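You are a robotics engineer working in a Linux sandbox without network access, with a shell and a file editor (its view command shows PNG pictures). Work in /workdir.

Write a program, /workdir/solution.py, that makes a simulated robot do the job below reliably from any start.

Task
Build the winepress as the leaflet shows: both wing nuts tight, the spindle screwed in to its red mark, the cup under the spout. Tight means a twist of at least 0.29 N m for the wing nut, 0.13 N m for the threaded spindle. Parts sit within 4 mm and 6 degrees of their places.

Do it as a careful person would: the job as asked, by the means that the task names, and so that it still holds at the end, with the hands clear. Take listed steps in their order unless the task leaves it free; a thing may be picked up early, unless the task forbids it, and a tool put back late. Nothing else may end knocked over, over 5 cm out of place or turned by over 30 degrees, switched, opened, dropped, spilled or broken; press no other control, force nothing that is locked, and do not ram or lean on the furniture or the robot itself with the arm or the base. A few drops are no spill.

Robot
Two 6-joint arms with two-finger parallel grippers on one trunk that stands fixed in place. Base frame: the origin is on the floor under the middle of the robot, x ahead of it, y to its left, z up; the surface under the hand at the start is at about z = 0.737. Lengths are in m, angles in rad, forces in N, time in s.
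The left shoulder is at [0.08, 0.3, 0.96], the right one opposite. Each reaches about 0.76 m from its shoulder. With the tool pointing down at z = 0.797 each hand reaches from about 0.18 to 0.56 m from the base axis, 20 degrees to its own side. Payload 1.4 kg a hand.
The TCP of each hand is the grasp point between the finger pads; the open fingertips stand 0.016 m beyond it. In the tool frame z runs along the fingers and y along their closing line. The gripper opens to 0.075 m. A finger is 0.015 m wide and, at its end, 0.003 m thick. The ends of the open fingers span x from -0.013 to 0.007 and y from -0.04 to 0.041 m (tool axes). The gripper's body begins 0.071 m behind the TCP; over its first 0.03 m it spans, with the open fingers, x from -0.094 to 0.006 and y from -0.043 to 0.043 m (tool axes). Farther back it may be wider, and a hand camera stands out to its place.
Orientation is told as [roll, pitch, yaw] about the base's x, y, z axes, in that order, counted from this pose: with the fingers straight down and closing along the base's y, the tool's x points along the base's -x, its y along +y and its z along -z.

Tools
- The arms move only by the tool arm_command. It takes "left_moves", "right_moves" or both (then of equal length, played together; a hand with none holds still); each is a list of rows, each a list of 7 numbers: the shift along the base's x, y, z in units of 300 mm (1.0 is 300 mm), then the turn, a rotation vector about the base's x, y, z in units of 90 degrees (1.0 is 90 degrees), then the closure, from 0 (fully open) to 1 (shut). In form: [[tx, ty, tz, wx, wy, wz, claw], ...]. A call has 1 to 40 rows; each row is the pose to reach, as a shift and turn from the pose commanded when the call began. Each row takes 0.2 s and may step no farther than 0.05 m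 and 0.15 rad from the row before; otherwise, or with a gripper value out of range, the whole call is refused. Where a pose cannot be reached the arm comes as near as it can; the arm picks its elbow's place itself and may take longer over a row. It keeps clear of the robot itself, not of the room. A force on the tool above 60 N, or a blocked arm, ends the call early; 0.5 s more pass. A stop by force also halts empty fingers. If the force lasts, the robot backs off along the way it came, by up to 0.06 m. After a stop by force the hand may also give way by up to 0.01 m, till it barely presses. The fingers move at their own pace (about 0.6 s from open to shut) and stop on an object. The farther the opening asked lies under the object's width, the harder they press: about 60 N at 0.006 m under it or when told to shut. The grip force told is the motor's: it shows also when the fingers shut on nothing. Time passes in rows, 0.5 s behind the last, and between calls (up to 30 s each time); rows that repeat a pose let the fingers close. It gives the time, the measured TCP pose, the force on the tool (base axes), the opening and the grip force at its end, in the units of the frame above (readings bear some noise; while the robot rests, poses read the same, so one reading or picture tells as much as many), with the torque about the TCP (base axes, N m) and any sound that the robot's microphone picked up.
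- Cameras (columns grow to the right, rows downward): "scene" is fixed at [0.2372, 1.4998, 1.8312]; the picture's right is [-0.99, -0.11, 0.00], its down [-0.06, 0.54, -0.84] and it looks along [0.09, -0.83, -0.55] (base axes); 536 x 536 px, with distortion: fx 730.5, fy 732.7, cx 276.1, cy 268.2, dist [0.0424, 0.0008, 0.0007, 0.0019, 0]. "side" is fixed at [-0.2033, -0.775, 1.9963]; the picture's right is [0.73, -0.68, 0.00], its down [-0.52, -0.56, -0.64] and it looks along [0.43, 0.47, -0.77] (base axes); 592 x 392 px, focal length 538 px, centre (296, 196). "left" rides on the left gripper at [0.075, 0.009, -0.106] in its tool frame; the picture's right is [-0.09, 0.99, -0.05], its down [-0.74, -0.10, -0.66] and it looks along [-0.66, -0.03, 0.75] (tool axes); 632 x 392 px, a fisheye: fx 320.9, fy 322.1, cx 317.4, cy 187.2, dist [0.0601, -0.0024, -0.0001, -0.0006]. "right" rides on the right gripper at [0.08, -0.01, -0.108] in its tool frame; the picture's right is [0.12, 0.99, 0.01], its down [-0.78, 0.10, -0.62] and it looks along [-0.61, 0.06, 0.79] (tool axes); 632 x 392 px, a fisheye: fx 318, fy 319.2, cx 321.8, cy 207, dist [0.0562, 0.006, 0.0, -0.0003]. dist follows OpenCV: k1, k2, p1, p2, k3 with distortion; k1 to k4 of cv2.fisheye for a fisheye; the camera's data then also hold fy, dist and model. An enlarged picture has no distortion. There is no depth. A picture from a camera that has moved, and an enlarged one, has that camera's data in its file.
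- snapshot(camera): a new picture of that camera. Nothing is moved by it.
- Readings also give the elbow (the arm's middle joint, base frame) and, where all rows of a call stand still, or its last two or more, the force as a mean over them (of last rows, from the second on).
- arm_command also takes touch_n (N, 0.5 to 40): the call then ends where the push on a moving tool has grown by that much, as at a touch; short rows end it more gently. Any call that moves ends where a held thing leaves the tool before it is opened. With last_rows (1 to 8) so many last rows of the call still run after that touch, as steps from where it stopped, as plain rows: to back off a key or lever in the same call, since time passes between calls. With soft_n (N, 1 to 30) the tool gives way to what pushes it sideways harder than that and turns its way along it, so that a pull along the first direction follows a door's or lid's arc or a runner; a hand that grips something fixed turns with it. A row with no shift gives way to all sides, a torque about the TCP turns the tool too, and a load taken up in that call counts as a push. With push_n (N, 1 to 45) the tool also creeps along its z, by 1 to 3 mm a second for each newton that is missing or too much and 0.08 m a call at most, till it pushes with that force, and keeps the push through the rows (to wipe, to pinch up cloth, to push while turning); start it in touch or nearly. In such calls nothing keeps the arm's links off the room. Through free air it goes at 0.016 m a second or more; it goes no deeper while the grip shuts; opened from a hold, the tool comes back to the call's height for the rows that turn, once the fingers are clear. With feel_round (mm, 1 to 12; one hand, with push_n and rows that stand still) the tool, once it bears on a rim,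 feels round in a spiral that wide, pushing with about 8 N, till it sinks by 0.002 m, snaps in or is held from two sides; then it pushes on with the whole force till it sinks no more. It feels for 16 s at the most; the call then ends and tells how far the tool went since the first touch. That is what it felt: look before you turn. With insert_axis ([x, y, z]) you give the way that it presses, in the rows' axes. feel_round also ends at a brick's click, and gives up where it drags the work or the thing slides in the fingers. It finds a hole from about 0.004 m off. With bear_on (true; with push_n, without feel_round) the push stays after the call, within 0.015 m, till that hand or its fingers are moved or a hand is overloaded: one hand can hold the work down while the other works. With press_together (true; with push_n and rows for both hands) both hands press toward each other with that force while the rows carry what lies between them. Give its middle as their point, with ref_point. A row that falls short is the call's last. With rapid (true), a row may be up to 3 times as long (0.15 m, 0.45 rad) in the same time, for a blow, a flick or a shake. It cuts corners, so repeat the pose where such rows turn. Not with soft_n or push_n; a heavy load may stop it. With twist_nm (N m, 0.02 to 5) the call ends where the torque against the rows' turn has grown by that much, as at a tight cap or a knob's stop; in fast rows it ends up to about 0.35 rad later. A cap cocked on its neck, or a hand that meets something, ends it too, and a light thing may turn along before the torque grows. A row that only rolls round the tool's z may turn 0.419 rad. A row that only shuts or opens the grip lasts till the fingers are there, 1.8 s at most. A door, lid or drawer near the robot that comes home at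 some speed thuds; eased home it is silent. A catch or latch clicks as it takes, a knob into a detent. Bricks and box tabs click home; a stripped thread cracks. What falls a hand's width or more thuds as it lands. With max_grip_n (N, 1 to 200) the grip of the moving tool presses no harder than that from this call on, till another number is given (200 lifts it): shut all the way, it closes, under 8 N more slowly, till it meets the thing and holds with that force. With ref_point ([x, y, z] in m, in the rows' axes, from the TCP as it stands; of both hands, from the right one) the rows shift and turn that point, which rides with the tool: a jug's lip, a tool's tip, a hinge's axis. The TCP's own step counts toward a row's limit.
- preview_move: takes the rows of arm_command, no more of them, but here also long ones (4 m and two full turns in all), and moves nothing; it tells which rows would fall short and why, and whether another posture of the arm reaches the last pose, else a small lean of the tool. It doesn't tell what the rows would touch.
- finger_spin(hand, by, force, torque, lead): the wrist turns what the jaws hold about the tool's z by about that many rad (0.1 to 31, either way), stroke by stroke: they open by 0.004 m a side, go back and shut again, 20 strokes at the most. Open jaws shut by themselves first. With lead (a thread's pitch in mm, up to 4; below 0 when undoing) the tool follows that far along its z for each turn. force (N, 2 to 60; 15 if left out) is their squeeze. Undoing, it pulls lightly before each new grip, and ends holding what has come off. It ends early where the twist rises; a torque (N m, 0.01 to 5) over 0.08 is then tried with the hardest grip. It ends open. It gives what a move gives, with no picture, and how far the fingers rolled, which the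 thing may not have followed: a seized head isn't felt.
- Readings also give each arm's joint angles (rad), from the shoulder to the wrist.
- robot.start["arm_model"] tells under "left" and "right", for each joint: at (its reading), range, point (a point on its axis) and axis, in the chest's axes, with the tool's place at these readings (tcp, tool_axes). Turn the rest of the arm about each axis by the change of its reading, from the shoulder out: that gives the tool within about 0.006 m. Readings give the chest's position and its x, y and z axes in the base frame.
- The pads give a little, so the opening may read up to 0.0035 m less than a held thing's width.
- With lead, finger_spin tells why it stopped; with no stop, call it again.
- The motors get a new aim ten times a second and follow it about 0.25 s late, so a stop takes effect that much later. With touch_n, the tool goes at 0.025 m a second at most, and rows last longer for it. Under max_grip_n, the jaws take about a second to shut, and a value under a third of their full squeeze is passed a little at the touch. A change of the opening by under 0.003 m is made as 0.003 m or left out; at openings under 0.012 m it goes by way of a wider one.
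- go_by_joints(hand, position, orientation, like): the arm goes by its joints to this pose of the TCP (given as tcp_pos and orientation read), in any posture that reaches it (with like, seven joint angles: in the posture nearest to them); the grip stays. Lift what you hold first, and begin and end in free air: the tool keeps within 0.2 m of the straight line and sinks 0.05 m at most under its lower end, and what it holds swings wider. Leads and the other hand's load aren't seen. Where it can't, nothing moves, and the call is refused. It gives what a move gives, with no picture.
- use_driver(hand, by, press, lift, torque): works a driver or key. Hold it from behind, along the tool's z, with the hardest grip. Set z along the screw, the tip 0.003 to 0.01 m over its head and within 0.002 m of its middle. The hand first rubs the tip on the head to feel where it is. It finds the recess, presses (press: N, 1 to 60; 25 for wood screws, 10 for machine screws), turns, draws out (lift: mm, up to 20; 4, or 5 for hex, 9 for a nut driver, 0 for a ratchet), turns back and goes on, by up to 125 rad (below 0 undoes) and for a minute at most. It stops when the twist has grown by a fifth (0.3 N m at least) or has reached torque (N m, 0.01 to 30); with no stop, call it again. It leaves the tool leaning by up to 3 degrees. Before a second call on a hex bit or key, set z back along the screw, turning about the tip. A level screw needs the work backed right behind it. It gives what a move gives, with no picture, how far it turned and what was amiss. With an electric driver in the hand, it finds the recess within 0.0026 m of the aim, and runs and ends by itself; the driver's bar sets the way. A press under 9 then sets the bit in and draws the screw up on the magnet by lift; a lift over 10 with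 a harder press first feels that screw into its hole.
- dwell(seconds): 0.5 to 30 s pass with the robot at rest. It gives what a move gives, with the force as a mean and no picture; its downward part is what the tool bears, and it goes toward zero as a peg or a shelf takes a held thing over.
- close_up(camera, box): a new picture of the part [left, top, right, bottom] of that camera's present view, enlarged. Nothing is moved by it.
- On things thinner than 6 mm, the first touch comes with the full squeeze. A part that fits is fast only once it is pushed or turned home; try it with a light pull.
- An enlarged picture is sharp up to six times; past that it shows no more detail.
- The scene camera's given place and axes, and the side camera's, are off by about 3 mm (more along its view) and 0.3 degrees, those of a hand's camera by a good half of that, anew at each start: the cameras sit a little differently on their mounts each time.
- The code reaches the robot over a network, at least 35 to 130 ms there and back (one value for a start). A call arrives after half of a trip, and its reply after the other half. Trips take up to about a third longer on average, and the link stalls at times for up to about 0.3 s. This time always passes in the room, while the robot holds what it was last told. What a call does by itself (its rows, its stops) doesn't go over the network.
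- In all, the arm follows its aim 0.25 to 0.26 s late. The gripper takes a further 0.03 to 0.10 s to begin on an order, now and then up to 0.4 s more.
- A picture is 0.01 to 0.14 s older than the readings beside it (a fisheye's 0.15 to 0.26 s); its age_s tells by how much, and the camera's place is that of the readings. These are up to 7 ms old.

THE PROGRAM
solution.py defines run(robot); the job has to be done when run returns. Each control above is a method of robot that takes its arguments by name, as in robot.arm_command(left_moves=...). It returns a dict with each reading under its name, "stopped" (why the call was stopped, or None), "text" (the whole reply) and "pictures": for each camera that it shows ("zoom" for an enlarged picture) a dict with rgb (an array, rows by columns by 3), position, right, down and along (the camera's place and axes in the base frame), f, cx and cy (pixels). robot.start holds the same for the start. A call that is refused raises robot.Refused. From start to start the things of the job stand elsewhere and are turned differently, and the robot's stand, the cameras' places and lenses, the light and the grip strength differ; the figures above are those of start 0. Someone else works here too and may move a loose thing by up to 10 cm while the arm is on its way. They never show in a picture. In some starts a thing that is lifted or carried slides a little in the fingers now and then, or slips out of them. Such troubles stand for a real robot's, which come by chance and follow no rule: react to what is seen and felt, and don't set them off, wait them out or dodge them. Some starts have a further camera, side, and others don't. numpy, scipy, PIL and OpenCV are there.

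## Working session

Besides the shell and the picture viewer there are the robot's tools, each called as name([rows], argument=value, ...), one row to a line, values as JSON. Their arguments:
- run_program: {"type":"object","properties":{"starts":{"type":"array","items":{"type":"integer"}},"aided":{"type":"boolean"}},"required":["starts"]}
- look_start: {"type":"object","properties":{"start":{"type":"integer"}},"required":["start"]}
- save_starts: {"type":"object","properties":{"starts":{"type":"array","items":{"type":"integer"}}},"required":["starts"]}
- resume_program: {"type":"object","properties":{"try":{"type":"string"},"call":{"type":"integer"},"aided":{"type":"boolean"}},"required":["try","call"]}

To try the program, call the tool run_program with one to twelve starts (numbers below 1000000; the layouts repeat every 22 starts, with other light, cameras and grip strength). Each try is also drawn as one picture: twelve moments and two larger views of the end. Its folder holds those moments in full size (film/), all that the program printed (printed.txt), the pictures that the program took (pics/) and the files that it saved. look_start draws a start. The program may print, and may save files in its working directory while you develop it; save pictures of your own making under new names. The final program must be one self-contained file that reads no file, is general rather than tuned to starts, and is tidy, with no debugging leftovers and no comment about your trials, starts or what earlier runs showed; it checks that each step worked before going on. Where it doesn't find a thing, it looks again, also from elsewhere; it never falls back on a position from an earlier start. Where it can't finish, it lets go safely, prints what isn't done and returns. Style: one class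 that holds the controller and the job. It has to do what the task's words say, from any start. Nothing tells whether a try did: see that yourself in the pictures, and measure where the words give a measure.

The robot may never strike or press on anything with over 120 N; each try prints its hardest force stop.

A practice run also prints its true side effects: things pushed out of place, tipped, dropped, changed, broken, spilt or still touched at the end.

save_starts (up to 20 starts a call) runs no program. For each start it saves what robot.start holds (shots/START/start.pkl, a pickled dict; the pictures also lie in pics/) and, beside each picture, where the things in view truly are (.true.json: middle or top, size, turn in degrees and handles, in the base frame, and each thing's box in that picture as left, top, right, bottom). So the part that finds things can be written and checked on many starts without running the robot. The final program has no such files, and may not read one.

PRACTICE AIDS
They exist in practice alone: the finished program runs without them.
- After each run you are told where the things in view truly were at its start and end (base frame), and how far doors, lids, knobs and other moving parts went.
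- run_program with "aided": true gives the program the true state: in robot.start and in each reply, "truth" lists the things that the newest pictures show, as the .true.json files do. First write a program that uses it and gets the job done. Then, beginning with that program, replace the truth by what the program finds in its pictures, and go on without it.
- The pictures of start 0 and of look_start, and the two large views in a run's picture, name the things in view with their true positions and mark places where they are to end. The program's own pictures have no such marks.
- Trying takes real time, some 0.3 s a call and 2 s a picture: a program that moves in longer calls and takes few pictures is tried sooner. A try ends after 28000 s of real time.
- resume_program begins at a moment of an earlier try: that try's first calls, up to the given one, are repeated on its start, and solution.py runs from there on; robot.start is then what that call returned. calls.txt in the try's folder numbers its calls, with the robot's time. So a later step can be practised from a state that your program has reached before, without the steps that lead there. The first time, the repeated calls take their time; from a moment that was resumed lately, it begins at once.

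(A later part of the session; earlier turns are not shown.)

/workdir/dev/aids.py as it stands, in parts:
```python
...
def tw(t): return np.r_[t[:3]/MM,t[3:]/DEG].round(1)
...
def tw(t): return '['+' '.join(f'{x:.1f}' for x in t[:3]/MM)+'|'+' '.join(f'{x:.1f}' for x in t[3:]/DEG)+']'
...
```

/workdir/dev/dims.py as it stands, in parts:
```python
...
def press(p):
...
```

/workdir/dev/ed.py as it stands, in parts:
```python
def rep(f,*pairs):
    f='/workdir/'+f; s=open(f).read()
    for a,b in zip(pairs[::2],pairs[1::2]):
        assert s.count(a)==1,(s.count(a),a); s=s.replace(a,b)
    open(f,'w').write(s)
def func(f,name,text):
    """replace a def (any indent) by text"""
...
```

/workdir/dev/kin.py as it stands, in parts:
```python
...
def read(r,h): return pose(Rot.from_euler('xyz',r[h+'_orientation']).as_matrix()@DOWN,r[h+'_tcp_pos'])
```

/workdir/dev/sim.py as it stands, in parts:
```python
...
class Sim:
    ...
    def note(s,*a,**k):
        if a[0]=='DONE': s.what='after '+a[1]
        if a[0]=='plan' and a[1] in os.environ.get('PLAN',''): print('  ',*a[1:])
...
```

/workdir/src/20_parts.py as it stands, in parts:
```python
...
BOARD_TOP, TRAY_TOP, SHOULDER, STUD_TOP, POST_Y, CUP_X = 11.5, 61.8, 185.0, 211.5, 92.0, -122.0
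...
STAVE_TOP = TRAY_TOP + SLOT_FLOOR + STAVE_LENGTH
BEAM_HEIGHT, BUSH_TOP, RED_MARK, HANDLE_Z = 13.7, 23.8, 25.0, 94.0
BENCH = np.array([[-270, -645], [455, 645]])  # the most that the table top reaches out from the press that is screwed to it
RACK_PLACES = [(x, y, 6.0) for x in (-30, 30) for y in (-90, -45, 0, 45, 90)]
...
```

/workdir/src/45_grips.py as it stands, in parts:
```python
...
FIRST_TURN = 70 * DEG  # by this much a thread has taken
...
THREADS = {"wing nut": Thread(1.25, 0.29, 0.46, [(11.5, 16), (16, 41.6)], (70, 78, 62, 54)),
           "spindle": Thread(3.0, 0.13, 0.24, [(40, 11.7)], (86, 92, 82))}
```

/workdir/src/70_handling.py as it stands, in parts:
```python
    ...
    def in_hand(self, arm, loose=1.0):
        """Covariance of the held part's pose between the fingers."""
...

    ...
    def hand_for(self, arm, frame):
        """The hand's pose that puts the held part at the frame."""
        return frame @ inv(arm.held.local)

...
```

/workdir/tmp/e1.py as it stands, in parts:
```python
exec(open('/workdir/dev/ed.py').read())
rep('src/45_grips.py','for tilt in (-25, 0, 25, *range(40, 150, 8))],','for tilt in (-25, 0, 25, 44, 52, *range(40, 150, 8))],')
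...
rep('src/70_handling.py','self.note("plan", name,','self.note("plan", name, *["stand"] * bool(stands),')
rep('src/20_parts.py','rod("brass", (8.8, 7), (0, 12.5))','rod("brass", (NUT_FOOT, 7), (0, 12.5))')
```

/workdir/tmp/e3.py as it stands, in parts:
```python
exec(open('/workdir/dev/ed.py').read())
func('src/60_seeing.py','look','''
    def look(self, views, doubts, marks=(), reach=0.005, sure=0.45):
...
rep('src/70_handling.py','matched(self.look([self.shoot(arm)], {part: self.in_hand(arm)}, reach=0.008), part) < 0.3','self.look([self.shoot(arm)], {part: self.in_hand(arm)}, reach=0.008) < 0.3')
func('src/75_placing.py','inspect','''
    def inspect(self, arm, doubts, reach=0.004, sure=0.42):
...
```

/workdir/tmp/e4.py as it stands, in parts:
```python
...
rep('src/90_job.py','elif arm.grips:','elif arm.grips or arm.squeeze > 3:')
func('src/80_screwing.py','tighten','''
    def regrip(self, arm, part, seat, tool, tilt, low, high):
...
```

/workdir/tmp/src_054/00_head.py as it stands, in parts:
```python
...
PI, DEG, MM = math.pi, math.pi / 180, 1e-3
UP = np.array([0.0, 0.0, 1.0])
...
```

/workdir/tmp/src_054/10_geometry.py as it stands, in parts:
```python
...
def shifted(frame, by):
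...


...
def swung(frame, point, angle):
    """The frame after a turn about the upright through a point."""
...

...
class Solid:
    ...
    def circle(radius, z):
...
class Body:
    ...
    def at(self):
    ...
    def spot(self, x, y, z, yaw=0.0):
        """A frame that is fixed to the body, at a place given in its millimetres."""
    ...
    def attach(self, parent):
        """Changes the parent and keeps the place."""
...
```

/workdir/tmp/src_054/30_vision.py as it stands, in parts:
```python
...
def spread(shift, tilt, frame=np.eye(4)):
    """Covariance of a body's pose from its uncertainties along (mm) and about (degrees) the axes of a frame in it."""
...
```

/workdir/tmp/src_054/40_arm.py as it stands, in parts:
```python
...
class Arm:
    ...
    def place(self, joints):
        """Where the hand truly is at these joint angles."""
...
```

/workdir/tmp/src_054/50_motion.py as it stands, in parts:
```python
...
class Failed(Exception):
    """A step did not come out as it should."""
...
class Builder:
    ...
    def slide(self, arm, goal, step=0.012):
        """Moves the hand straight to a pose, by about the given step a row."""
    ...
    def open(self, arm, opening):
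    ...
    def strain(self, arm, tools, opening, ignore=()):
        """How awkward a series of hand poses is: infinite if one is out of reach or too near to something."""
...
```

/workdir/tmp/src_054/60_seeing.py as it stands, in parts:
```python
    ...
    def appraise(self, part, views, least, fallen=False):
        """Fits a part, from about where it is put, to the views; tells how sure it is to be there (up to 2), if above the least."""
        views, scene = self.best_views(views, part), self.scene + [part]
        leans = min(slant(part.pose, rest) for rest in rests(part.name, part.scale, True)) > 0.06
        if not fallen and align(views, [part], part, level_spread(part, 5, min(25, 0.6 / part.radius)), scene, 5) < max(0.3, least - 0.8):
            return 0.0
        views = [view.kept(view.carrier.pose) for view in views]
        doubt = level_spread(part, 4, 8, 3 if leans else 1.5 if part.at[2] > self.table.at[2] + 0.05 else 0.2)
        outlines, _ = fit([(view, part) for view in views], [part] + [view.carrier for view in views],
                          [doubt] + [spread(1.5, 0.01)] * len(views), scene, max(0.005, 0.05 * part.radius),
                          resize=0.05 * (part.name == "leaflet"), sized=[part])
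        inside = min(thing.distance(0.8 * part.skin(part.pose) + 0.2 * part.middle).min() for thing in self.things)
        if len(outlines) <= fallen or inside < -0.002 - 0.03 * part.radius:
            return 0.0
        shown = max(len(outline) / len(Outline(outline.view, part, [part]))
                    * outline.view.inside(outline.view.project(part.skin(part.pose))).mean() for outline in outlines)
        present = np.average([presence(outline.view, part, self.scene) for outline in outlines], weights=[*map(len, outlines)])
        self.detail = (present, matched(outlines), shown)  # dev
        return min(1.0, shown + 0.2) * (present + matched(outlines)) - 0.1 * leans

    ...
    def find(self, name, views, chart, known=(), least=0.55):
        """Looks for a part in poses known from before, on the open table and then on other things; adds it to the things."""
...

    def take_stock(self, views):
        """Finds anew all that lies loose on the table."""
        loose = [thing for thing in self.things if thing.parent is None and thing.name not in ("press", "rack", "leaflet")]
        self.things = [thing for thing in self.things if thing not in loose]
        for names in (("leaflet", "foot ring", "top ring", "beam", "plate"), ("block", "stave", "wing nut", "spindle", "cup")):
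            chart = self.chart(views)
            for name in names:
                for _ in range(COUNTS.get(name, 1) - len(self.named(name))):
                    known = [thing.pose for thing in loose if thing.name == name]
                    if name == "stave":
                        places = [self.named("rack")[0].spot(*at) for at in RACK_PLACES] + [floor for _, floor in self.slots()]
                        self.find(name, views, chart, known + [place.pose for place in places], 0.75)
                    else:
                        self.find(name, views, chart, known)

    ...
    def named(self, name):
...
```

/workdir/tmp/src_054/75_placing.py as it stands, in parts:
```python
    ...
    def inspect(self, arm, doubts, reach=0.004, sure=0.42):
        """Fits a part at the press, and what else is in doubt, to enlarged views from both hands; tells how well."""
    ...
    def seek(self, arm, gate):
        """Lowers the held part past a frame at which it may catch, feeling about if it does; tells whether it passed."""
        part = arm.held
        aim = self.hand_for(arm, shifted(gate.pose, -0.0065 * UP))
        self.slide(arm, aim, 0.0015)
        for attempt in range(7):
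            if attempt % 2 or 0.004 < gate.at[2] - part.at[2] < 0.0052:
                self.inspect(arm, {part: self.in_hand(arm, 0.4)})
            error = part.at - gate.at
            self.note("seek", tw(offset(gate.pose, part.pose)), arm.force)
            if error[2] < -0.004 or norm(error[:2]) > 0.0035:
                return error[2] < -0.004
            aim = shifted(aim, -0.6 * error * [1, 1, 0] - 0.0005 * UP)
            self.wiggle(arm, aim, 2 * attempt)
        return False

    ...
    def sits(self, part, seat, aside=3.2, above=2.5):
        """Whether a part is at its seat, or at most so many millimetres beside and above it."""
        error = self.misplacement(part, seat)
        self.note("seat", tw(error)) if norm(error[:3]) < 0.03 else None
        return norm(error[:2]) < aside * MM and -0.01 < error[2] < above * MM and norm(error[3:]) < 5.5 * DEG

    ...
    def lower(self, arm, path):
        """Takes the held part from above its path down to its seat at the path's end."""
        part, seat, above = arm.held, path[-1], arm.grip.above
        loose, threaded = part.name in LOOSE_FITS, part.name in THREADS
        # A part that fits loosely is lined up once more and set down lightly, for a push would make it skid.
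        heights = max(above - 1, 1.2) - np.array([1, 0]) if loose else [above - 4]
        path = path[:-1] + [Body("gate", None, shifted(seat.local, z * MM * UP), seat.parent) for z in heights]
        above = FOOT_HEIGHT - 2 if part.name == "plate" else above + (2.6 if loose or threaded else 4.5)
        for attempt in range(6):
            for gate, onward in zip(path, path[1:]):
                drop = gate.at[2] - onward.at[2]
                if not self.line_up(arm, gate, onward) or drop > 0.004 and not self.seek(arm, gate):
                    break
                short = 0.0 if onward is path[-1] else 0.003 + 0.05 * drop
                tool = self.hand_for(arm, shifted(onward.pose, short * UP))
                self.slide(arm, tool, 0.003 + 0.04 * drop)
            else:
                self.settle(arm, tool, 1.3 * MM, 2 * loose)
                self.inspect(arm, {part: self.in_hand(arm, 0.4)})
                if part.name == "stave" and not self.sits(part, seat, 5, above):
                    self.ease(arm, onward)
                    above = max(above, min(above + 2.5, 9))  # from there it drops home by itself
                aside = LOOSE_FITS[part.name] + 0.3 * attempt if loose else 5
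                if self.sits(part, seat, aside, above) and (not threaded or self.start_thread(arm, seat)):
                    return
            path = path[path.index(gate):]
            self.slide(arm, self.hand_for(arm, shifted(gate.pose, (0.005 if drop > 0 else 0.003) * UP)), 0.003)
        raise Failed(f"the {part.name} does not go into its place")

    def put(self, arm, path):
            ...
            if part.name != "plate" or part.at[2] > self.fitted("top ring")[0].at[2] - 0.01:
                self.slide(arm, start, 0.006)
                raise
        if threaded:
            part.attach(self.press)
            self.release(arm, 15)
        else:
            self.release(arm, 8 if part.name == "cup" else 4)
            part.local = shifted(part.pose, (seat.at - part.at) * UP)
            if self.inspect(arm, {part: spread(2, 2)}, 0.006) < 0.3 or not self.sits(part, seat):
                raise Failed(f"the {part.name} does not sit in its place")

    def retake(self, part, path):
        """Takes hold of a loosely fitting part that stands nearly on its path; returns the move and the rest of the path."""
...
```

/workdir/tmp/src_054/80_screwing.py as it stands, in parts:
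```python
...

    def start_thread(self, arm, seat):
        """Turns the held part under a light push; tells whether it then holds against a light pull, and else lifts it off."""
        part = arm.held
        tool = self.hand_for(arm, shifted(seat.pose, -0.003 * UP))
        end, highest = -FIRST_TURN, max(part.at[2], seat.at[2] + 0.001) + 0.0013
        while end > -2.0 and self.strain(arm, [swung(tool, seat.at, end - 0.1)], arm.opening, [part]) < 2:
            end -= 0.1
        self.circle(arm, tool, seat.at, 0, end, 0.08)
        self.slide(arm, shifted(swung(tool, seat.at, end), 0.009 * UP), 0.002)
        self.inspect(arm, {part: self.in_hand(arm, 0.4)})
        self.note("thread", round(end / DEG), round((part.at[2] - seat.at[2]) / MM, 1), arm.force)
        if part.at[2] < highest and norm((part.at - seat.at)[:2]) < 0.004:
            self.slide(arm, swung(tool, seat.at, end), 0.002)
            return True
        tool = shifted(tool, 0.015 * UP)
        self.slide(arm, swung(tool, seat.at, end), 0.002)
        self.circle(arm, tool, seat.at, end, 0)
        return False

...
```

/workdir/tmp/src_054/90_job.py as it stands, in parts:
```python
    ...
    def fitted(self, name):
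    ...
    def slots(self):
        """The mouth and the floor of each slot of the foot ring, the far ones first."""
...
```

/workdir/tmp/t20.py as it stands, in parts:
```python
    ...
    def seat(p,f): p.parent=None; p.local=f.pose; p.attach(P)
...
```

```bash
cd /workdir && cat > tmp/e2.py <<'EOF'
exec(open('/workdir/dev/ed.py').read())
rep('src/20_parts.py','BEAM_HEIGHT, BUSH_TOP, RED_MARK, HANDLE_Z = 13.7, 23.8, 25.0, 94.0','BEAM_HEIGHT, BUSH_TOP, RED_MARK, HANDLE_Z, NUT_FOOT = 13.7, 23.8, 25.0, 94.0, 8.8')
rep('src/75_placing.py','''            if error[2] < -0.004 or norm(error[:2]) > 0.0035:
                return error[2] < -0.004''','''            passed = error[2] < (-0.0022 if part.name in THREADS and attempt > 2 else -0.004)  # a thread may take that early
            if passed or norm(error[:2]) > 0.0035:
                return passed''',
'above + (2.6 if loose or threaded else 4.5)','above + (2.6 if loose else 4.5)',
'''            part.local = shifted(part.pose, (seat.at - part.at) * UP)
            if self.inspect(arm, {part: spread(2, 2)}, 0.006) < 0.3 or not self.sits(part, seat):
                raise Failed(f"the {part.name} does not sit in its place")''',
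'''            part.local = shifted(part.pose, (seat.at - part.at) * UP)
            hidden = part.name == "plate"  # only its knob shows now, which does not tell a tilt from a shift
            part.attach(self.press if hidden else None)
            if self.inspect(arm, {part: spread(2, 0.3 if hidden else 2)}, 0.006) < 0.3 or not self.sits(part, seat):
                raise Failed(f"the {part.name} does not sit in its place")''',
'''        self.note("seat", tw(error)) if''','''        aside += 1.5 * (part.name == "plate" and not any(arm.held for arm in self.arms))  # the foot ring keeps it nearer
        self.note("seat", tw(error)) if''')
func('src/80_screwing.py','start_thread','''    def start_thread(self, arm, seat):
        """Turns the held part under a light push; tells whether it then holds against a pull, and else lifts it off."""
        part = arm.held
        tool = self.hand_for(arm, shifted(seat.pose, -0.003 * UP))
        end, sunk = -FIRST_TURN, max(part.at[2], seat.at[2] + 0.001)
        while end > -2.0 and self.strain(arm, [swung(tool, seat.at, end - 0.1)], arm.opening, [part]) < 2:
            end -= 0.1
        self.circle(arm, tool, seat.at, 0, end, 0.08)
        for pull, give in ((0.009, 0.0013), (0.016, 0.003)):
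            self.slide(arm, shifted(swung(tool, seat.at, end), pull * UP), 0.002)
            self.inspect(arm, {part: self.in_hand(arm, 0.4)})
            self.note("thread", round(end / DEG), round((part.at[2] - seat.at[2]) / MM, 1), arm.force)
            if part.at[2] < sunk + give and norm((part.at - seat.at)[:2]) < 0.004:
                self.slide(arm, swung(tool, seat.at, end), 0.002)
                return True
        self.circle(arm, shifted(tool, pull * UP), seat.at, end, 0)
        return False
''')
rep('src/60_seeing.py','''        if len(outlines) <= fallen or inside < -0.002 - 0.03 * part.radius:''','''        twin = any(norm(thing.middle - part.middle) < 0.015 for thing in self.named(part.name))
        if len(outlines) <= fallen or inside < -0.002 - 0.03 * part.radius or twin:''',
'''    def take_stock(self, views):''','''    def haunts(self, name):
        """The poses off the table top that are made for a part of that name."""
        if name == "stave":
            places = [self.named("rack")[0].spot(*at) for at in RACK_PLACES] + [floor for _, floor in self.slots()]
        else:
            threads = {"wing nut": [(POST_Y, STUD_TOP - 5), (-POST_Y, STUD_TOP - 5)], "spindle": [(0, SHOULDER + BUSH_TOP - 12)]}
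            places = [self.press.spot(0, y, z, k * PI / 6) for y, z in threads.get(name, []) for k in range(6) if self.fitted("beam")]
        return [place.pose for place in places]

    def take_stock(self, views):''',
'''                    if name == "stave":
                        places = [self.named("rack")[0].spot(*at) for at in RACK_PLACES] + [floor for _, floor in self.slots()]
                        self.find(name, views, chart, known + [place.pose for place in places], 0.75)
                    else:
                        self.find(name, views, chart, known)''','''                    self.find(name, views, chart, known + self.haunts(name), 0.75 if name == "stave" else 0.55)''')
EOF
python3 tmp/e2.py; grep -n "def attach" -A6 src/10_geometry.py;  PLAN="wing nut" timeout 570 bash tmp/both.sh dev/sim.py "0 1 2 3 5" "6 8 11 15 17" | cut -c1-120
```

```text
228:    def attach(self, parent):
229-        """Changes the parent and keeps the place."""
230-        self.local = self.pose if parent is None else inv(parent.pose) @ self.pose
231-        self.parent = parent
232-
233-    def skin(self, frame):
234-        """Points all over the body, if it stood at the frame."""
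Trying to tighten the left wing nut: cannot access local variable 'ends' where it is not associated with a value.
Traceback (most recent call last):
 File "/workdir/tmp/all_0.py", line 2514, in build
 step()
 ~~~~^^
 File "/workdir/tmp/all_0.py", line 2487, in <lambda>
 ("tighten the left wing nut", lambda: self.set_nut(1)), ("tighten the right wing nut", lambda: self.set_nut(-1)),
 ~~~~~~~~~~~~^^^
 File "/workdir/tmp/all_0.py", line 2464, in set_nut
 self.set_screw("wing nut", side * POST_Y, STUD_TOP, STUD_TOP - 6, SHOULDER + BEAM_HEIGHT)
 ~~~~~~~~~~~~~~^^^^^^^^^^^^^^^^^^^^^^^^^^^^^^^^^^^^^^^^^^^^^^^^^^^^^^^^^^^^^^^^^^^^^^^^^^^
 File "/workdir/tmp/all_0.py", line 2459, in set_screw
 part = started[0] if started else self.install(self.loose(name), top, taken)
 ~~~~~~~~~~~~^^^^^^^^^^^^^^^^^^^^^^^^^^^^^^
 File "/workdir/tmp/all_0.py", line 2397, in install
 move, path = self.retake(parts[0], path) or (self.fetch(parts, path), path)
 ~~~~~~~~~~^^^^^^^^^^^^^
 File "/workdir/tmp/all_0.py", line 2055, in fetch
 parts = [self.look_closer(self.plan(parts, ends).part or parts[0])]
 ^^^^
UnboundLocalError: cannot access local variable 'ends' where it is not associated with a value
Trying to tighten the left wing nut: cannot access local variable 'ends' where it is not associated with a value.
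Traceback (most recent call last):
 File "/workdir/tmp/all_0.py", line 2514, in build
 step()
 ~~~~^^
 File "/workdir/tmp/all_0.py", line 2487, in <lambda>
 ("tighten the left wing nut", lambda: self.set_nut(1)), ("tighten the right wing nut", lambda: self.set_nut(-1)),
 ~~~~~~~~~~~~^^^
 File "/workdir/tmp/all_0.py", line 2464, in set_nut
 self.set_screw("wing nut", side * POST_Y, STUD_TOP, STUD_TOP - 6, SHOULDER + BEAM_HEIGHT)
 ~~~~~~~~~~~~~~^^^^^^^^^^^^^^^^^^^^^^^^^^^^^^^^^^^^^^^^^^^^^^^^^^^^^^^^^^^^^^^^^^^^^^^^^^^
 File "/workdir/tmp/all_0.py", line 2459, in set_screw
 part = started[0] if started else self.install(self.loose(name), top, taken)
 ~~~~~~~~~~~~^^^^^^^^^^^^^^^^^^^^^^^^^^^^^^
 File "/workdir/tmp/all_0.py", line 2397, in install
 move, path = self.retake(parts[0], path) or (self.fetch(parts, path), path)
 ~~~~~~~~~~^^^^^^^^^^^^^
 File "/workdir/tmp/all_0.py", line 2055, in fetch
 parts = [self.look_closer(self.plan(parts, ends).part or parts[0])]
 ^^^^
UnboundLocalError: cannot access local variable 'ends' where it is not associated with a value
Trying to tighten the left wing nut: cannot access local variable 'ends' where it is not associated with a value.
Traceback (most recent call last):
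 File "/workdir/tmp/all_0.py", line 2514, in build
 step()
 ~~~~^^
 File "/workdir/tmp/all_0.py", line 2487, in <lambda>
 ("tighten the left wing nut", lambda: self.set_nut(1)), ("tighten the right wing nut", lambda: self.set_nut(-1)),
 ~~~~~~~~~~~~^^^
 File "/workdir/tmp/all_0.py", line 2464, in set_nut
 self.set_screw("wing nut", side * POST_Y, STUD_TOP, STUD_TOP - 6, SHOULDER + BEAM_HEIGHT)
 ~~~~~~~~~~~~~~^^^^^^^^^^^^^^^^^^^^^^^^^^^^^^^^^^^^^^^^^^^^^^^^^^^^^^^^^^^^^^^^^^^^^^^^^^^
 File "/workdir/tmp/all_0.py", line 2459, in set_screw
 part = started[0] if started else self.install(self.loose(name), top, taken)
 ~~~~~~~~~~~~^^^^^^^^^^^^^^^^^^^^^^^^^^^^^^
 File "/workdir/tmp/all_0.py", line 2397, in install
 move, path = self.retake(parts[0], path) or (self.fetch(parts, path), path)
 ~~~~~~~~~~^^^^^^^^^^^^^
 File "/workdir/tmp/all_0.py", line 2055, in fetch
 parts = [self.look_closer(self.plan(parts, ends).part or parts[0])]
 ^^^^
UnboundLocalError: cannot access local variable 'ends' where it is not associated with a value
Trying to tighten the left wing nut: cannot access local variable 'ends' where it is not associated with a value.
Traceback (most recent call last):
 File "/workdir/tmp/all_0.py", line 2514, in build
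 step()
 ~~~~^^
 File "/workdir/tmp/all_0.py", line 2487, in <lambda>
 ("tighten the left wing nut", lambda: self.set_nut(1)), ("tighten the right wing nut", lambda: self.set_nut(-1)),
 ~~~~~~~~~~~~^^^
 File "/workdir/tmp/all_0.py", line 2464, in set_nut
 self.set_screw("wing nut", side * POST_Y, STUD_TOP, STUD_TOP - 6, SHOULDER + BEAM_HEIGHT)
 ~~~~~~~~~~~~~~^^^^^^^^^^^^^^^^^^^^^^^^^^^^^^^^^^^^^^^^^^^^^^^^^^^^^^^^^^^^^^^^^^^^^^^^^^^
 File "/workdir/tmp/all_0.py", line 2459, in set_screw
 part = started[0] if started else self.install(self.loose(name), top, taken)
 ~~~~~~~~~~~~^^^^^^^^^^^^^^^^^^^^^^^^^^^^^^
 File "/workdir/tmp/all_0.py", line 2397, in install
 move, path = self.retake(parts[0], path) or (self.fetch(parts, path), path)
 ~~~~~~~~~~^^^^^^^^^^^^^
 File "/workdir/tmp/all_0.py", line 2055, in fetch
 parts = [self.look_closer(self.plan(parts, ends).part or parts[0])]
 ^^^^
UnboundLocalError: cannot access local variable 'ends' where it is not associated with a value
Trying to tighten the left wing nut: cannot access local variable 'ends' where it is not associated with a value.
Traceback (most recent call last):
 File "/workdir/tmp/all_0.py", line 2514, in build
 step()
 ~~~~^^
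 File "/workdir/tmp/all_0.py", line 2487, in <lambda>
 ("tighten the left wing nut", lambda: self.set_nut(1)), ("tighten the right wing nut", lambda: self.set_nut(-1)),
 ~~~~~~~~~~~~^^^
 File "/workdir/tmp/all_0.py", line 2464, in set_nut
 self.set_screw("wing nut", side * POST_Y, STUD_TOP, STUD_TOP - 6, SHOULDER + BEAM_HEIGHT)
 ~~~~~~~~~~~~~~^^^^^^^^^^^^^^^^^^^^^^^^^^^^^^^^^^^^^^^^^^^^^^^^^^^^^^^^^^^^^^^^^^^^^^^^^^^
 File "/workdir/tmp/all_0.py", line 2459, in set_screw
 part = started[0] if started else self.install(self.loose(name), top, taken)
 ~~~~~~~~~~~~^^^^^^^^^^^^^^^^^^^^^^^^^^^^^^
 File "/workdir/tmp/all_0.py", line 2397, in install
 move, path = self.retake(parts[0], path) or (self.fetch(parts, path), path)
 ~~~~~~~~~~^^^^^^^^^^^^^
 File "/workdir/tmp/all_0.py", line 2055, in fetch
 parts = [self.look_closer(self.plan(parts, ends).part or parts[0])]
 ^^^^
UnboundLocalError: cannot access local variable 'ends' where it is not associated with a value
Trying to tighten the left wing nut: cannot access local variable 'ends' where it is not associated with a value.
Traceback (most recent call last):
 File "/workdir/tmp/all_0.py", line 2514, in build
 step()
 ~~~~^^
 File "/workdir/tmp/all_0.py", line 2487, in <lambda>
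 ("tighten the left wing nut", lambda: self.set_nut(1)), ("tighten the right wing nut", lambda: self.set_nut(-1)),
 ~~~~~~~~~~~~^^^
 File "/workdir/tmp/all_0.py", line 2464, in set_nut
 self.set_screw("wing nut", side * POST_Y, STUD_TOP, STUD_TOP - 6, SHOULDER + BEAM_HEIGHT)
 ~~~~~~~~~~~~~~^^^^^^^^^^^^^^^^^^^^^^^^^^^^^^^^^^^^^^^^^^^^^^^^^^^^^^^^^^^^^^^^^^^^^^^^^^^
 File "/workdir/tmp/all_0.py", line 2459, in set_screw
 part = started[0] if started else self.install(self.loose(name), top, taken)
 ~~~~~~~~~~~~^^^^^^^^^^^^^^^^^^^^^^^^^^^^^^
 File "/workdir/tmp/all_0.py", line 2397, in install
 move, path = self.retake(parts[0], path) or (self.fetch(parts, path), path)
 ~~~~~~~~~~^^^^^^^^^^^^^
 File "/workdir/tmp/all_0.py", line 2055, in fetch
 parts = [self.look_closer(self.plan(parts, ends).part or parts[0])]
 ^^^^
UnboundLocalError: cannot access local variable 'ends' where it is not associated with a value
Trying to tighten the left wing nut: cannot access local variable 'ends' where it is not associated with a value.
Traceback (most recent call last):
 File "/workdir/tmp/all_0.py", line 2514, in build
 step()
 ~~~~^^
 File "/workdir/tmp/all_0.py", line 2487, in <lambda>
 ("tighten the left wing nut", lambda: self.set_nut(1)), ("tighten the right wing nut", lambda: self.set_nut(-1)),
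 ~~~~~~~~~~~~^^^
 File "/workdir/tmp/all_0.py", line 2464, in set_nut
 self.set_screw("wing nut", side * POST_Y, STUD_TOP, STUD_TOP - 6, SHOULDER + BEAM_HEIGHT)
 ~~~~~~~~~~~~~~^^^^^^^^^^^^^^^^^^^^^^^^^^^^^^^^^^^^^^^^^^^^^^^^^^^^^^^^^^^^^^^^^^^^^^^^^^^
 File "/workdir/tmp/all_0.py", line 2459, in set_screw
 part = started[0] if started else self.install(self.loose(name), top, taken)
 ~~~~~~~~~~~~^^^^^^^^^^^^^^^^^^^^^^^^^^^^^^
 File "/workdir/tmp/all_0.py", line 2397, in install
 move, path = self.retake(parts[0], path) or (self.fetch(parts, path), path)
 ~~~~~~~~~~^^^^^^^^^^^^^
 File "/workdir/tmp/all_0.py", line 2055, in fetch
 parts = [self.look_closer(self.plan(parts, ends).part or parts[0])]
 ^^^^
UnboundLocalError: cannot access local variable 'ends' where it is not associated with a value
Trying to tighten the left wing nut: cannot access local variable 'ends' where it is not associated with a value.
Traceback (most recent call last):
 File "/workdir/tmp/all_0.py", line 2514, in build
 step()
 ~~~~^^
 File "/workdir/tmp/all_0.py", line 2487, in <lambda>
 ("tighten the left wing nut", lambda: self.set_nut(1)), ("tighten the right wing nut", lambda: self.set_nut(-1)),
 ~~~~~~~~~~~~^^^
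 File "/workdir/tmp/all_0.py", line 2464, in set_nut
 self.set_screw("wing nut", side * POST_Y, STUD_TOP, STUD_TOP - 6, SHOULDER + BEAM_HEIGHT)
 ~~~~~~~~~~~~~~^^^^^^^^^^^^^^^^^^^^^^^^^^^^^^^^^^^^^^^^^^^^^^^^^^^^^^^^^^^^^^^^^^^^^^^^^^^
 File "/workdir/tmp/all_0.py", line 2459, in set_screw
 part = started[0] if started else self.install(self.loose(name), top, taken)
 ~~~~~~~~~~~~^^^^^^^^^^^^^^^^^^^^^^^^^^^^^^
 File "/workdir/tmp/all_0.py", line 2397, in install
 move, path = self.retake(parts[0], path) or (self.fetch(parts, path), path)
 ~~~~~~~~~~^^^^^^^^^^^^^
 File "/workdir/tmp/all_0.py", line 2055, in fetch
 parts = [self.look_closer(self.plan(parts, ends).part or parts[0])]
 ^^^^
UnboundLocalError: cannot access local variable 'ends' where it is not associated with a value
Not done: tighten the left wing nut, tighten the right wing nut, screw in the spindle, set the cup, keep the top ring ce
0 392 calls; worst gap -1.5 after set the foot ring release 30s
Trying to tighten the left wing nut: cannot access local variable 'ends' where it is not associated with a value.
Traceback (most recent call last):
 File "/workdir/tmp/all_0.py", line 2514, in build
 step()
 ~~~~^^
 File "/workdir/tmp/all_0.py", line 2487, in <lambda>
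 ("tighten the left wing nut", lambda: self.set_nut(1)), ("tighten the right wing nut", lambda: self.set_nut(-1)),
 ~~~~~~~~~~~~^^^
 File "/workdir/tmp/all_0.py", line 2464, in set_nut
 self.set_screw("wing nut", side * POST_Y, STUD_TOP, STUD_TOP - 6, SHOULDER + BEAM_HEIGHT)
 ~~~~~~~~~~~~~~^^^^^^^^^^^^^^^^^^^^^^^^^^^^^^^^^^^^^^^^^^^^^^^^^^^^^^^^^^^^^^^^^^^^^^^^^^^
 File "/workdir/tmp/all_0.py", line 2459, in set_screw
 part = started[0] if started else self.install(self.loose(name), top, taken)
 ~~~~~~~~~~~~^^^^^^^^^^^^^^^^^^^^^^^^^^^^^^
 File "/workdir/tmp/all_0.py", line 2397, in install
 move, path = self.retake(parts[0], path) or (self.fetch(parts, path), path)
 ~~~~~~~~~~^^^^^^^^^^^^^
 File "/workdir/tmp/all_0.py", line 2055, in fetch
 parts = [self.look_closer(self.plan(parts, ends).part or parts[0])]
 ^^^^
UnboundLocalError: cannot access local variable 'ends' where it is not associated with a value
Trying to tighten the left wing nut: cannot access local variable 'ends' where it is not associated with a value.
Traceback (most recent call last):
 File "/workdir/tmp/all_0.py", line 2514, in build
 step()
 ~~~~^^
 File "/workdir/tmp/all_0.py", line 2487, in <lambda>
 ("tighten the left wing nut", lambda: self.set_nut(1)), ("tighten the right wing nut", lambda: self.set_nut(-1)),
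 ~~~~~~~~~~~~^^^
 File "/workdir/tmp/all_0.py", line 2464, in set_nut
 self.set_screw("wing nut", side * POST_Y, STUD_TOP, STUD_TOP - 6, SHOULDER + BEAM_HEIGHT)
 ~~~~~~~~~~~~~~^^^^^^^^^^^^^^^^^^^^^^^^^^^^^^^^^^^^^^^^^^^^^^^^^^^^^^^^^^^^^^^^^^^^^^^^^^^
 File "/workdir/tmp/all_0.py", line 2459, in set_screw
 part = started[0] if started else self.install(self.loose(name), top, taken)
 ~~~~~~~~~~~~^^^^^^^^^^^^^^^^^^^^^^^^^^^^^^
 File "/workdir/tmp/all_0.py", line 2397, in install
 move, path = self.retake(parts[0], path) or (self.fetch(parts, path), path)
 ~~~~~~~~~~^^^^^^^^^^^^^
 File "/workdir/tmp/all_0.py", line 2055, in fetch
 parts = [self.look_closer(self.plan(parts, ends).part or parts[0])]
 ^^^^
UnboundLocalError: cannot access local variable 'ends' where it is not associated with a value
Trying to tighten the left wing nut: cannot access local variable 'ends' where it is not associated with a value.
Traceback (most recent call last):
 File "/workdir/tmp/all_0.py", line 2514, in build
 step()
 ~~~~^^
 File "/workdir/tmp/all_0.py", line 2487, in <lambda>
 ("tighten the left wing nut", lambda: self.set_nut(1)), ("tighten the right wing nut", lambda: self.set_nut(-1)),
 ~~~~~~~~~~~~^^^
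 File "/workdir/tmp/all_0.py", line 2464, in set_nut
 self.set_screw("wing nut", side * POST_Y, STUD_TOP, STUD_TOP - 6, SHOULDER + BEAM_HEIGHT)
 ~~~~~~~~~~~~~~^^^^^^^^^^^^^^^^^^^^^^^^^^^^^^^^^^^^^^^^^^^^^^^^^^^^^^^^^^^^^^^^^^^^^^^^^^^
 File "/workdir/tmp/all_0.py", line 2459, in set_screw
 part = started[0] if started else self.install(self.loose(name), top, taken)
 ~~~~~~~~~~~~^^^^^^^^^^^^^^^^^^^^^^^^^^^^^^
 File "/workdir/tmp/all_0.py", line 2397, in install
 move, path = self.retake(parts[0], path) or (self.fetch(parts, path), path)
 ~~~~~~~~~~^^^^^^^^^^^^^
 File "/workdir/tmp/all_0.py", line 2055, in fetch
 parts = [self.look_closer(self.plan(parts, ends).part or parts[0])]
 ^^^^
UnboundLocalError: cannot access local variable 'ends' where it is not associated with a value
Trying to tighten the left wing nut: cannot access local variable 'ends' where it is not associated with a value.
Traceback (most recent call last):
 File "/workdir/tmp/all_0.py", line 2514, in build
 step()
 ~~~~^^
 File "/workdir/tmp/all_0.py", line 2487, in <lambda>
 ("tighten the left wing nut", lambda: self.set_nut(1)), ("tighten the right wing nut", lambda: self.set_nut(-1)),
 ~~~~~~~~~~~~^^^
 File "/workdir/tmp/all_0.py", line 2464, in set_nut
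 self.set_screw("wing nut", side * POST_Y, STUD_TOP, STUD_TOP - 6, SHOULDER + BEAM_HEIGHT)
 ~~~~~~~~~~~~~~^^^^^^^^^^^^^^^^^^^^^^^^^^^^^^^^^^^^^^^^^^^^^^^^^^^^^^^^^^^^^^^^^^^^^^^^^^^
 File "/workdir/tmp/all_0.py", line 2459, in set_screw
 part = started[0] if started else self.install(self.loose(name), top, taken)
 ~~~~~~~~~~~~^^^^^^^^^^^^^^^^^^^^^^^^^^^^^^
 File "/workdir/tmp/all_0.py", line 2397, in install
 move, path = self.retake(parts[0], path) or (self.fetch(parts, path), path)
 ~~~~~~~~~~^^^^^^^^^^^^^
 File "/workdir/tmp/all_0.py", line 2055, in fetch
 parts = [self.look_closer(self.plan(parts, ends).part or parts[0])]
 ^^^^
UnboundLocalError: cannot access local variable 'ends' where it is not associated with a value
Trying to tighten the left wing nut: cannot access local variable 'ends' where it is not associated with a value.
Traceback (most recent call last):
 File "/workdir/tmp/all_0.py", line 2514, in build
 step()
 ~~~~^^
 File "/workdir/tmp/all_0.py", line 2487, in <lambda>
< truncated lines 268-1446 >
...e(parts[0], path) or (self.fetch(parts, path), path)
 ~~~~~~~~~~^^^^^^^^^^^^^
 File "/workdir/tmp/all_1.py", line 2055, in fetch
 parts = [self.look_closer(self.plan(parts, ends).part or parts[0])]
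 ^^^^
UnboundLocalError: cannot access local variable 'ends' where it is not associated with a value
Trying to tighten the left wing nut: cannot access local variable 'ends' where it is not associated with a value.
Traceback (most recent call last):
 File "/workdir/tmp/all_1.py", line 2514, in build
 step()
 ~~~~^^
 File "/workdir/tmp/all_1.py", line 2487, in <lambda>
 ("tighten the left wing nut", lambda: self.set_nut(1)), ("tighten the right wing nut", lambda: self.set_nut(-1)),
 ~~~~~~~~~~~~^^^
 File "/workdir/tmp/all_1.py", line 2464, in set_nut
 self.set_screw("wing nut", side * POST_Y, STUD_TOP, STUD_TOP - 6, SHOULDER + BEAM_HEIGHT)
 ~~~~~~~~~~~~~~^^^^^^^^^^^^^^^^^^^^^^^^^^^^^^^^^^^^^^^^^^^^^^^^^^^^^^^^^^^^^^^^^^^^^^^^^^^
 File "/workdir/tmp/all_1.py", line 2459, in set_screw
 part = started[0] if started else self.install(self.loose(name), top, taken)
 ~~~~~~~~~~~~^^^^^^^^^^^^^^^^^^^^^^^^^^^^^^
 File "/workdir/tmp/all_1.py", line 2397, in install
 move, path = self.retake(parts[0], path) or (self.fetch(parts, path), path)
 ~~~~~~~~~~^^^^^^^^^^^^^
 File "/workdir/tmp/all_1.py", line 2055, in fetch
 parts = [self.look_closer(self.plan(parts, ends).part or parts[0])]
 ^^^^
UnboundLocalError: cannot access local variable 'ends' where it is not associated with a value
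Trying to tighten the left wing nut: cannot access local variable 'ends' where it is not associated with a value.
Traceback (most recent call last):
 File "/workdir/tmp/all_1.py", line 2514, in build
 step()
 ~~~~^^
 File "/workdir/tmp/all_1.py", line 2487, in <lambda>
 ("tighten the left wing nut", lambda: self.set_nut(1)), ("tighten the right wing nut", lambda: self.set_nut(-1)),
 ~~~~~~~~~~~~^^^
 File "/workdir/tmp/all_1.py", line 2464, in set_nut
 self.set_screw("wing nut", side * POST_Y, STUD_TOP, STUD_TOP - 6, SHOULDER + BEAM_HEIGHT)
 ~~~~~~~~~~~~~~^^^^^^^^^^^^^^^^^^^^^^^^^^^^^^^^^^^^^^^^^^^^^^^^^^^^^^^^^^^^^^^^^^^^^^^^^^^
 File "/workdir/tmp/all_1.py", line 2459, in set_screw
 part = started[0] if started else self.install(self.loose(name), top, taken)
 ~~~~~~~~~~~~^^^^^^^^^^^^^^^^^^^^^^^^^^^^^^
 File "/workdir/tmp/all_1.py", line 2397, in install
 move, path = self.retake(parts[0], path) or (self.fetch(parts, path), path)
 ~~~~~~~~~~^^^^^^^^^^^^^
 File "/workdir/tmp/all_1.py", line 2055, in fetch
 parts = [self.look_closer(self.plan(parts, ends).part or parts[0])]
 ^^^^
UnboundLocalError: cannot access local variable 'ends' where it is not associated with a value
Trying to tighten the left wing nut: cannot access local variable 'ends' where it is not associated with a value.
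Traceback (most recent call last):
 File "/workdir/tmp/all_1.py", line 2514, in build
 step()
 ~~~~^^
 File "/workdir/tmp/all_1.py", line 2487, in <lambda>
 ("tighten the left wing nut", lambda: self.set_nut(1)), ("tighten the right wing nut", lambda: self.set_nut(-1)),
 ~~~~~~~~~~~~^^^
 File "/workdir/tmp/all_1.py", line 2464, in set_nut
 self.set_screw("wing nut", side * POST_Y, STUD_TOP, STUD_TOP - 6, SHOULDER + BEAM_HEIGHT)
 ~~~~~~~~~~~~~~^^^^^^^^^^^^^^^^^^^^^^^^^^^^^^^^^^^^^^^^^^^^^^^^^^^^^^^^^^^^^^^^^^^^^^^^^^^
 File "/workdir/tmp/all_1.py", line 2459, in set_screw
 part = started[0] if started else self.install(self.loose(name), top, taken)
 ~~~~~~~~~~~~^^^^^^^^^^^^^^^^^^^^^^^^^^^^^^
 File "/workdir/tmp/all_1.py", line 2397, in install
 move, path = self.retake(parts[0], path) or (self.fetch(parts, path), path)
 ~~~~~~~~~~^^^^^^^^^^^^^
 File "/workdir/tmp/all_1.py", line 2055, in fetch
 parts = [self.look_closer(self.plan(parts, ends).part or parts[0])]
 ^^^^
UnboundLocalError: cannot access local variable 'ends' where it is not associated with a value
Trying to tighten the left wing nut: cannot access local variable 'ends' where it is not associated with a value.
Traceback (most recent call last):
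 File "/workdir/tmp/all_1.py", line 2514, in build
 step()
 ~~~~^^
 File "/workdir/tmp/all_1.py", line 2487, in <lambda>
 ("tighten the left wing nut", lambda: self.set_nut(1)), ("tighten the right wing nut", lambda: self.set_nut(-1)),
 ~~~~~~~~~~~~^^^
 File "/workdir/tmp/all_1.py", line 2464, in set_nut
 self.set_screw("wing nut", side * POST_Y, STUD_TOP, STUD_TOP - 6, SHOULDER + BEAM_HEIGHT)
 ~~~~~~~~~~~~~~^^^^^^^^^^^^^^^^^^^^^^^^^^^^^^^^^^^^^^^^^^^^^^^^^^^^^^^^^^^^^^^^^^^^^^^^^^^
 File "/workdir/tmp/all_1.py", line 2459, in set_screw
 part = started[0] if started else self.install(self.loose(name), top, taken)
 ~~~~~~~~~~~~^^^^^^^^^^^^^^^^^^^^^^^^^^^^^^
 File "/workdir/tmp/all_1.py", line 2397, in install
 move, path = self.retake(parts[0], path) or (self.fetch(parts, path), path)
 ~~~~~~~~~~^^^^^^^^^^^^^
 File "/workdir/tmp/all_1.py", line 2055, in fetch
 parts = [self.look_closer(self.plan(parts, ends).part or parts[0])]
 ^^^^
UnboundLocalError: cannot access local variable 'ends' where it is not associated with a value
Not done: tighten the left wing nut, tighten the right wing nut, screw in the spindle, set the cup, keep the top ring ce
15 432 calls; worst gap -1.5 after find the parts release 39s
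Trying to tighten the left wing nut: cannot access local variable 'ends' where it is not associated with a value.
Traceback (most recent call last):
 File "/workdir/tmp/all_1.py", line 2514, in build
 step()
 ~~~~^^
 File "/workdir/tmp/all_1.py", line 2487, in <lambda>
 ("tighten the left wing nut", lambda: self.set_nut(1)), ("tighten the right wing nut", lambda: self.set_nut(-1)),
 ~~~~~~~~~~~~^^^
 File "/workdir/tmp/all_1.py", line 2464, in set_nut
 self.set_screw("wing nut", side * POST_Y, STUD_TOP, STUD_TOP - 6, SHOULDER + BEAM_HEIGHT)
 ~~~~~~~~~~~~~~^^^^^^^^^^^^^^^^^^^^^^^^^^^^^^^^^^^^^^^^^^^^^^^^^^^^^^^^^^^^^^^^^^^^^^^^^^^
 File "/workdir/tmp/all_1.py", line 2459, in set_screw
 part = started[0] if started else self.install(self.loose(name), top, taken)
 ~~~~~~~~~~~~^^^^^^^^^^^^^^^^^^^^^^^^^^^^^^
 File "/workdir/tmp/all_1.py", line 2397, in install
 move, path = self.retake(parts[0], path) or (self.fetch(parts, path), path)
 ~~~~~~~~~~^^^^^^^^^^^^^
 File "/workdir/tmp/all_1.py", line 2055, in fetch
 parts = [self.look_closer(self.plan(parts, ends).part or parts[0])]
 ^^^^
UnboundLocalError: cannot access local variable 'ends' where it is not associated with a value
Trying to tighten the left wing nut: cannot access local variable 'ends' where it is not associated with a value.
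Traceback (most recent call last):
 File "/workdir/tmp/all_1.py", line 2514, in build
 step()
 ~~~~^^
 File "/workdir/tmp/all_1.py", line 2487, in <lambda>
 ("tighten the left wing nut", lambda: self.set_nut(1)), ("tighten the right wing nut", lambda: self.set_nut(-1)),
 ~~~~~~~~~~~~^^^
 File "/workdir/tmp/all_1.py", line 2464, in set_nut
 self.set_screw("wing nut", side * POST_Y, STUD_TOP, STUD_TOP - 6, SHOULDER + BEAM_HEIGHT)
 ~~~~~~~~~~~~~~^^^^^^^^^^^^^^^^^^^^^^^^^^^^^^^^^^^^^^^^^^^^^^^^^^^^^^^^^^^^^^^^^^^^^^^^^^^
 File "/workdir/tmp/all_1.py", line 2459, in set_screw
 part = started[0] if started else self.install(self.loose(name), top, taken)
 ~~~~~~~~~~~~^^^^^^^^^^^^^^^^^^^^^^^^^^^^^^
 File "/workdir/tmp/all_1.py", line 2397, in install
 move, path = self.retake(parts[0], path) or (self.fetch(parts, path), path)
 ~~~~~~~~~~^^^^^^^^^^^^^
 File "/workdir/tmp/all_1.py", line 2055, in fetch
 parts = [self.look_closer(self.plan(parts, ends).part or parts[0])]
 ^^^^
UnboundLocalError: cannot access local variable 'ends' where it is not associated with a value
Trying to tighten the left wing nut: cannot access local variable 'ends' where it is not associated with a value.
Traceback (most recent call last):
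 File "/workdir/tmp/all_1.py", line 2514, in build
 step()
 ~~~~^^
 File "/workdir/tmp/all_1.py", line 2487, in <lambda>
 ("tighten the left wing nut", lambda: self.set_nut(1)), ("tighten the right wing nut", lambda: self.set_nut(-1)),
 ~~~~~~~~~~~~^^^
 File "/workdir/tmp/all_1.py", line 2464, in set_nut
 self.set_screw("wing nut", side * POST_Y, STUD_TOP, STUD_TOP - 6, SHOULDER + BEAM_HEIGHT)
 ~~~~~~~~~~~~~~^^^^^^^^^^^^^^^^^^^^^^^^^^^^^^^^^^^^^^^^^^^^^^^^^^^^^^^^^^^^^^^^^^^^^^^^^^^
 File "/workdir/tmp/all_1.py", line 2459, in set_screw
 part = started[0] if started else self.install(self.loose(name), top, taken)
 ~~~~~~~~~~~~^^^^^^^^^^^^^^^^^^^^^^^^^^^^^^
 File "/workdir/tmp/all_1.py", line 2397, in install
 move, path = self.retake(parts[0], path) or (self.fetch(parts, path), path)
 ~~~~~~~~~~^^^^^^^^^^^^^
 File "/workdir/tmp/all_1.py", line 2055, in fetch
 parts = [self.look_closer(self.plan(parts, ends).part or parts[0])]
 ^^^^
UnboundLocalError: cannot access local variable 'ends' where it is not associated with a value
Trying to tighten the left wing nut: cannot access local variable 'ends' where it is not associated with a value.
Traceback (most recent call last):
 File "/workdir/tmp/all_1.py", line 2514, in build
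 step()
 ~~~~^^
 File "/workdir/tmp/all_1.py", line 2487, in <lambda>
 ("tighten the left wing nut", lambda: self.set_nut(1)), ("tighten the right wing nut", lambda: self.set_nut(-1)),
 ~~~~~~~~~~~~^^^
 File "/workdir/tmp/all_1.py", line 2464, in set_nut
 self.set_screw("wing nut", side * POST_Y, STUD_TOP, STUD_TOP - 6, SHOULDER + BEAM_HEIGHT)
 ~~~~~~~~~~~~~~^^^^^^^^^^^^^^^^^^^^^^^^^^^^^^^^^^^^^^^^^^^^^^^^^^^^^^^^^^^^^^^^^^^^^^^^^^^
 File "/workdir/tmp/all_1.py", line 2459, in set_screw
 part = started[0] if started else self.install(self.loose(name), top, taken)
 ~~~~~~~~~~~~^^^^^^^^^^^^^^^^^^^^^^^^^^^^^^
 File "/workdir/tmp/all_1.py", line 2397, in install
 move, path = self.retake(parts[0], path) or (self.fetch(parts, path), path)
 ~~~~~~~~~~^^^^^^^^^^^^^
 File "/workdir/tmp/all_1.py", line 2055, in fetch
 parts = [self.look_closer(self.plan(parts, ends).part or parts[0])]
 ^^^^
UnboundLocalError: cannot access local variable 'ends' where it is not associated with a value
Trying to tighten the left wing nut: cannot access local variable 'ends' where it is not associated with a value.
Traceback (most recent call last):
 File "/workdir/tmp/all_1.py", line 2514, in build
 step()
 ~~~~^^
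 File "/workdir/tmp/all_1.py", line 2487, in <lambda>
 ("tighten the left wing nut", lambda: self.set_nut(1)), ("tighten the right wing nut", lambda: self.set_nut(-1)),
 ~~~~~~~~~~~~^^^
 File "/workdir/tmp/all_1.py", line 2464, in set_nut
 self.set_screw("wing nut", side * POST_Y, STUD_TOP, STUD_TOP - 6, SHOULDER + BEAM_HEIGHT)
 ~~~~~~~~~~~~~~^^^^^^^^^^^^^^^^^^^^^^^^^^^^^^^^^^^^^^^^^^^^^^^^^^^^^^^^^^^^^^^^^^^^^^^^^^^
 File "/workdir/tmp/all_1.py", line 2459, in set_screw
 part = started[0] if started else self.install(self.loose(name), top, taken)
 ~~~~~~~~~~~~^^^^^^^^^^^^^^^^^^^^^^^^^^^^^^
 File "/workdir/tmp/all_1.py", line 2397, in install
 move, path = self.retake(parts[0], path) or (self.fetch(parts, path), path)
 ~~~~~~~~~~^^^^^^^^^^^^^
 File "/workdir/tmp/all_1.py", line 2055, in fetch
 parts = [self.look_closer(self.plan(parts, ends).part or parts[0])]
 ^^^^
UnboundLocalError: cannot access local variable 'ends' where it is not associated with a value
Trying to tighten the left wing nut: cannot access local variable 'ends' where it is not associated with a value.
Traceback (most recent call last):
 File "/workdir/tmp/all_1.py", line 2514, in build
 step()
 ~~~~^^
 File "/workdir/tmp/all_1.py", line 2487, in <lambda>
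 ("tighten the left wing nut", lambda: self.set_nut(1)), ("tighten the right wing nut", lambda: self.set_nut(-1)),
 ~~~~~~~~~~~~^^^
 File "/workdir/tmp/all_1.py", line 2464, in set_nut
 self.set_screw("wing nut", side * POST_Y, STUD_TOP, STUD_TOP - 6, SHOULDER + BEAM_HEIGHT)
 ~~~~~~~~~~~~~~^^^^^^^^^^^^^^^^^^^^^^^^^^^^^^^^^^^^^^^^^^^^^^^^^^^^^^^^^^^^^^^^^^^^^^^^^^^
 File "/workdir/tmp/all_1.py", line 2459, in set_screw
 part = started[0] if started else self.install(self.loose(name), top, taken)
 ~~~~~~~~~~~~^^^^^^^^^^^^^^^^^^^^^^^^^^^^^^
 File "/workdir/tmp/all_1.py", line 2397, in install
 move, path = self.retake(parts[0], path) or (self.fetch(parts, path), path)
 ~~~~~~~~~~^^^^^^^^^^^^^
 File "/workdir/tmp/all_1.py", line 2055, in fetch
 parts = [self.look_closer(self.plan(parts, ends).part or parts[0])]
 ^^^^
UnboundLocalError: cannot access local variable 'ends' where it is not associated with a value
Trying to tighten the left wing nut: cannot access local variable 'ends' where it is not associated with a value.
Traceback (most recent call last):
 File "/workdir/tmp/all_1.py", line 2514, in build
 step()
 ~~~~^^
 File "/workdir/tmp/all_1.py", line 2487, in <lambda>
 ("tighten the left wing nut", lambda: self.set_nut(1)), ("tighten the right wing nut", lambda: self.set_nut(-1)),
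 ~~~~~~~~~~~~^^^
 File "/workdir/tmp/all_1.py", line 2464, in set_nut
 self.set_screw("wing nut", side * POST_Y, STUD_TOP, STUD_TOP - 6, SHOULDER + BEAM_HEIGHT)
 ~~~~~~~~~~~~~~^^^^^^^^^^^^^^^^^^^^^^^^^^^^^^^^^^^^^^^^^^^^^^^^^^^^^^^^^^^^^^^^^^^^^^^^^^^
 File "/workdir/tmp/all_1.py", line 2459, in set_screw
 part = started[0] if started else self.install(self.loose(name), top, taken)
 ~~~~~~~~~~~~^^^^^^^^^^^^^^^^^^^^^^^^^^^^^^
 File "/workdir/tmp/all_1.py", line 2397, in install
 move, path = self.retake(parts[0], path) or (self.fetch(parts, path), path)
 ~~~~~~~~~~^^^^^^^^^^^^^
 File "/workdir/tmp/all_1.py", line 2055, in fetch
 parts = [self.look_closer(self.plan(parts, ends).part or parts[0])]
 ^^^^
UnboundLocalError: cannot access local variable 'ends' where it is not associated with a value
Trying to tighten the left wing nut: cannot access local variable 'ends' where it is not associated with a value.
Traceback (most recent call last):
 File "/workdir/tmp/all_1.py", line 2514, in build
 step()
 ~~~~^^
 File "/workdir/tmp/all_1.py", line 2487, in <lambda>
 ("tighten the left wing nut", lambda: self.set_nut(1)), ("tighten the right wing nut", lambda: self.set_nut(-1)),
 ~~~~~~~~~~~~^^^
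 File "/workdir/tmp/all_1.py", line 2464, in set_nut
 self.set_screw("wing nut", side * POST_Y, STUD_TOP, STUD_TOP - 6, SHOULDER + BEAM_HEIGHT)
 ~~~~~~~~~~~~~~^^^^^^^^^^^^^^^^^^^^^^^^^^^^^^^^^^^^^^^^^^^^^^^^^^^^^^^^^^^^^^^^^^^^^^^^^^^
 File "/workdir/tmp/all_1.py", line 2459, in set_screw
 part = started[0] if started else self.install(self.loose(name), top, taken)
 ~~~~~~~~~~~~^^^^^^^^^^^^^^^^^^^^^^^^^^^^^^
 File "/workdir/tmp/all_1.py", line 2397, in install
 move, path = self.retake(parts[0], path) or (self.fetch(parts, path), path)
 ~~~~~~~~~~^^^^^^^^^^^^^
 File "/workdir/tmp/all_1.py", line 2055, in fetch
 parts = [self.look_closer(self.plan(parts, ends).part or parts[0])]
 ^^^^
UnboundLocalError: cannot access local variable 'ends' where it is not associated with a value
Not done: tighten the left wing nut, tighten the right wing nut, screw in the spindle, set the cup, keep the top ring ce
17 380 calls; worst gap -1.7 after set the top ring release 33s
```

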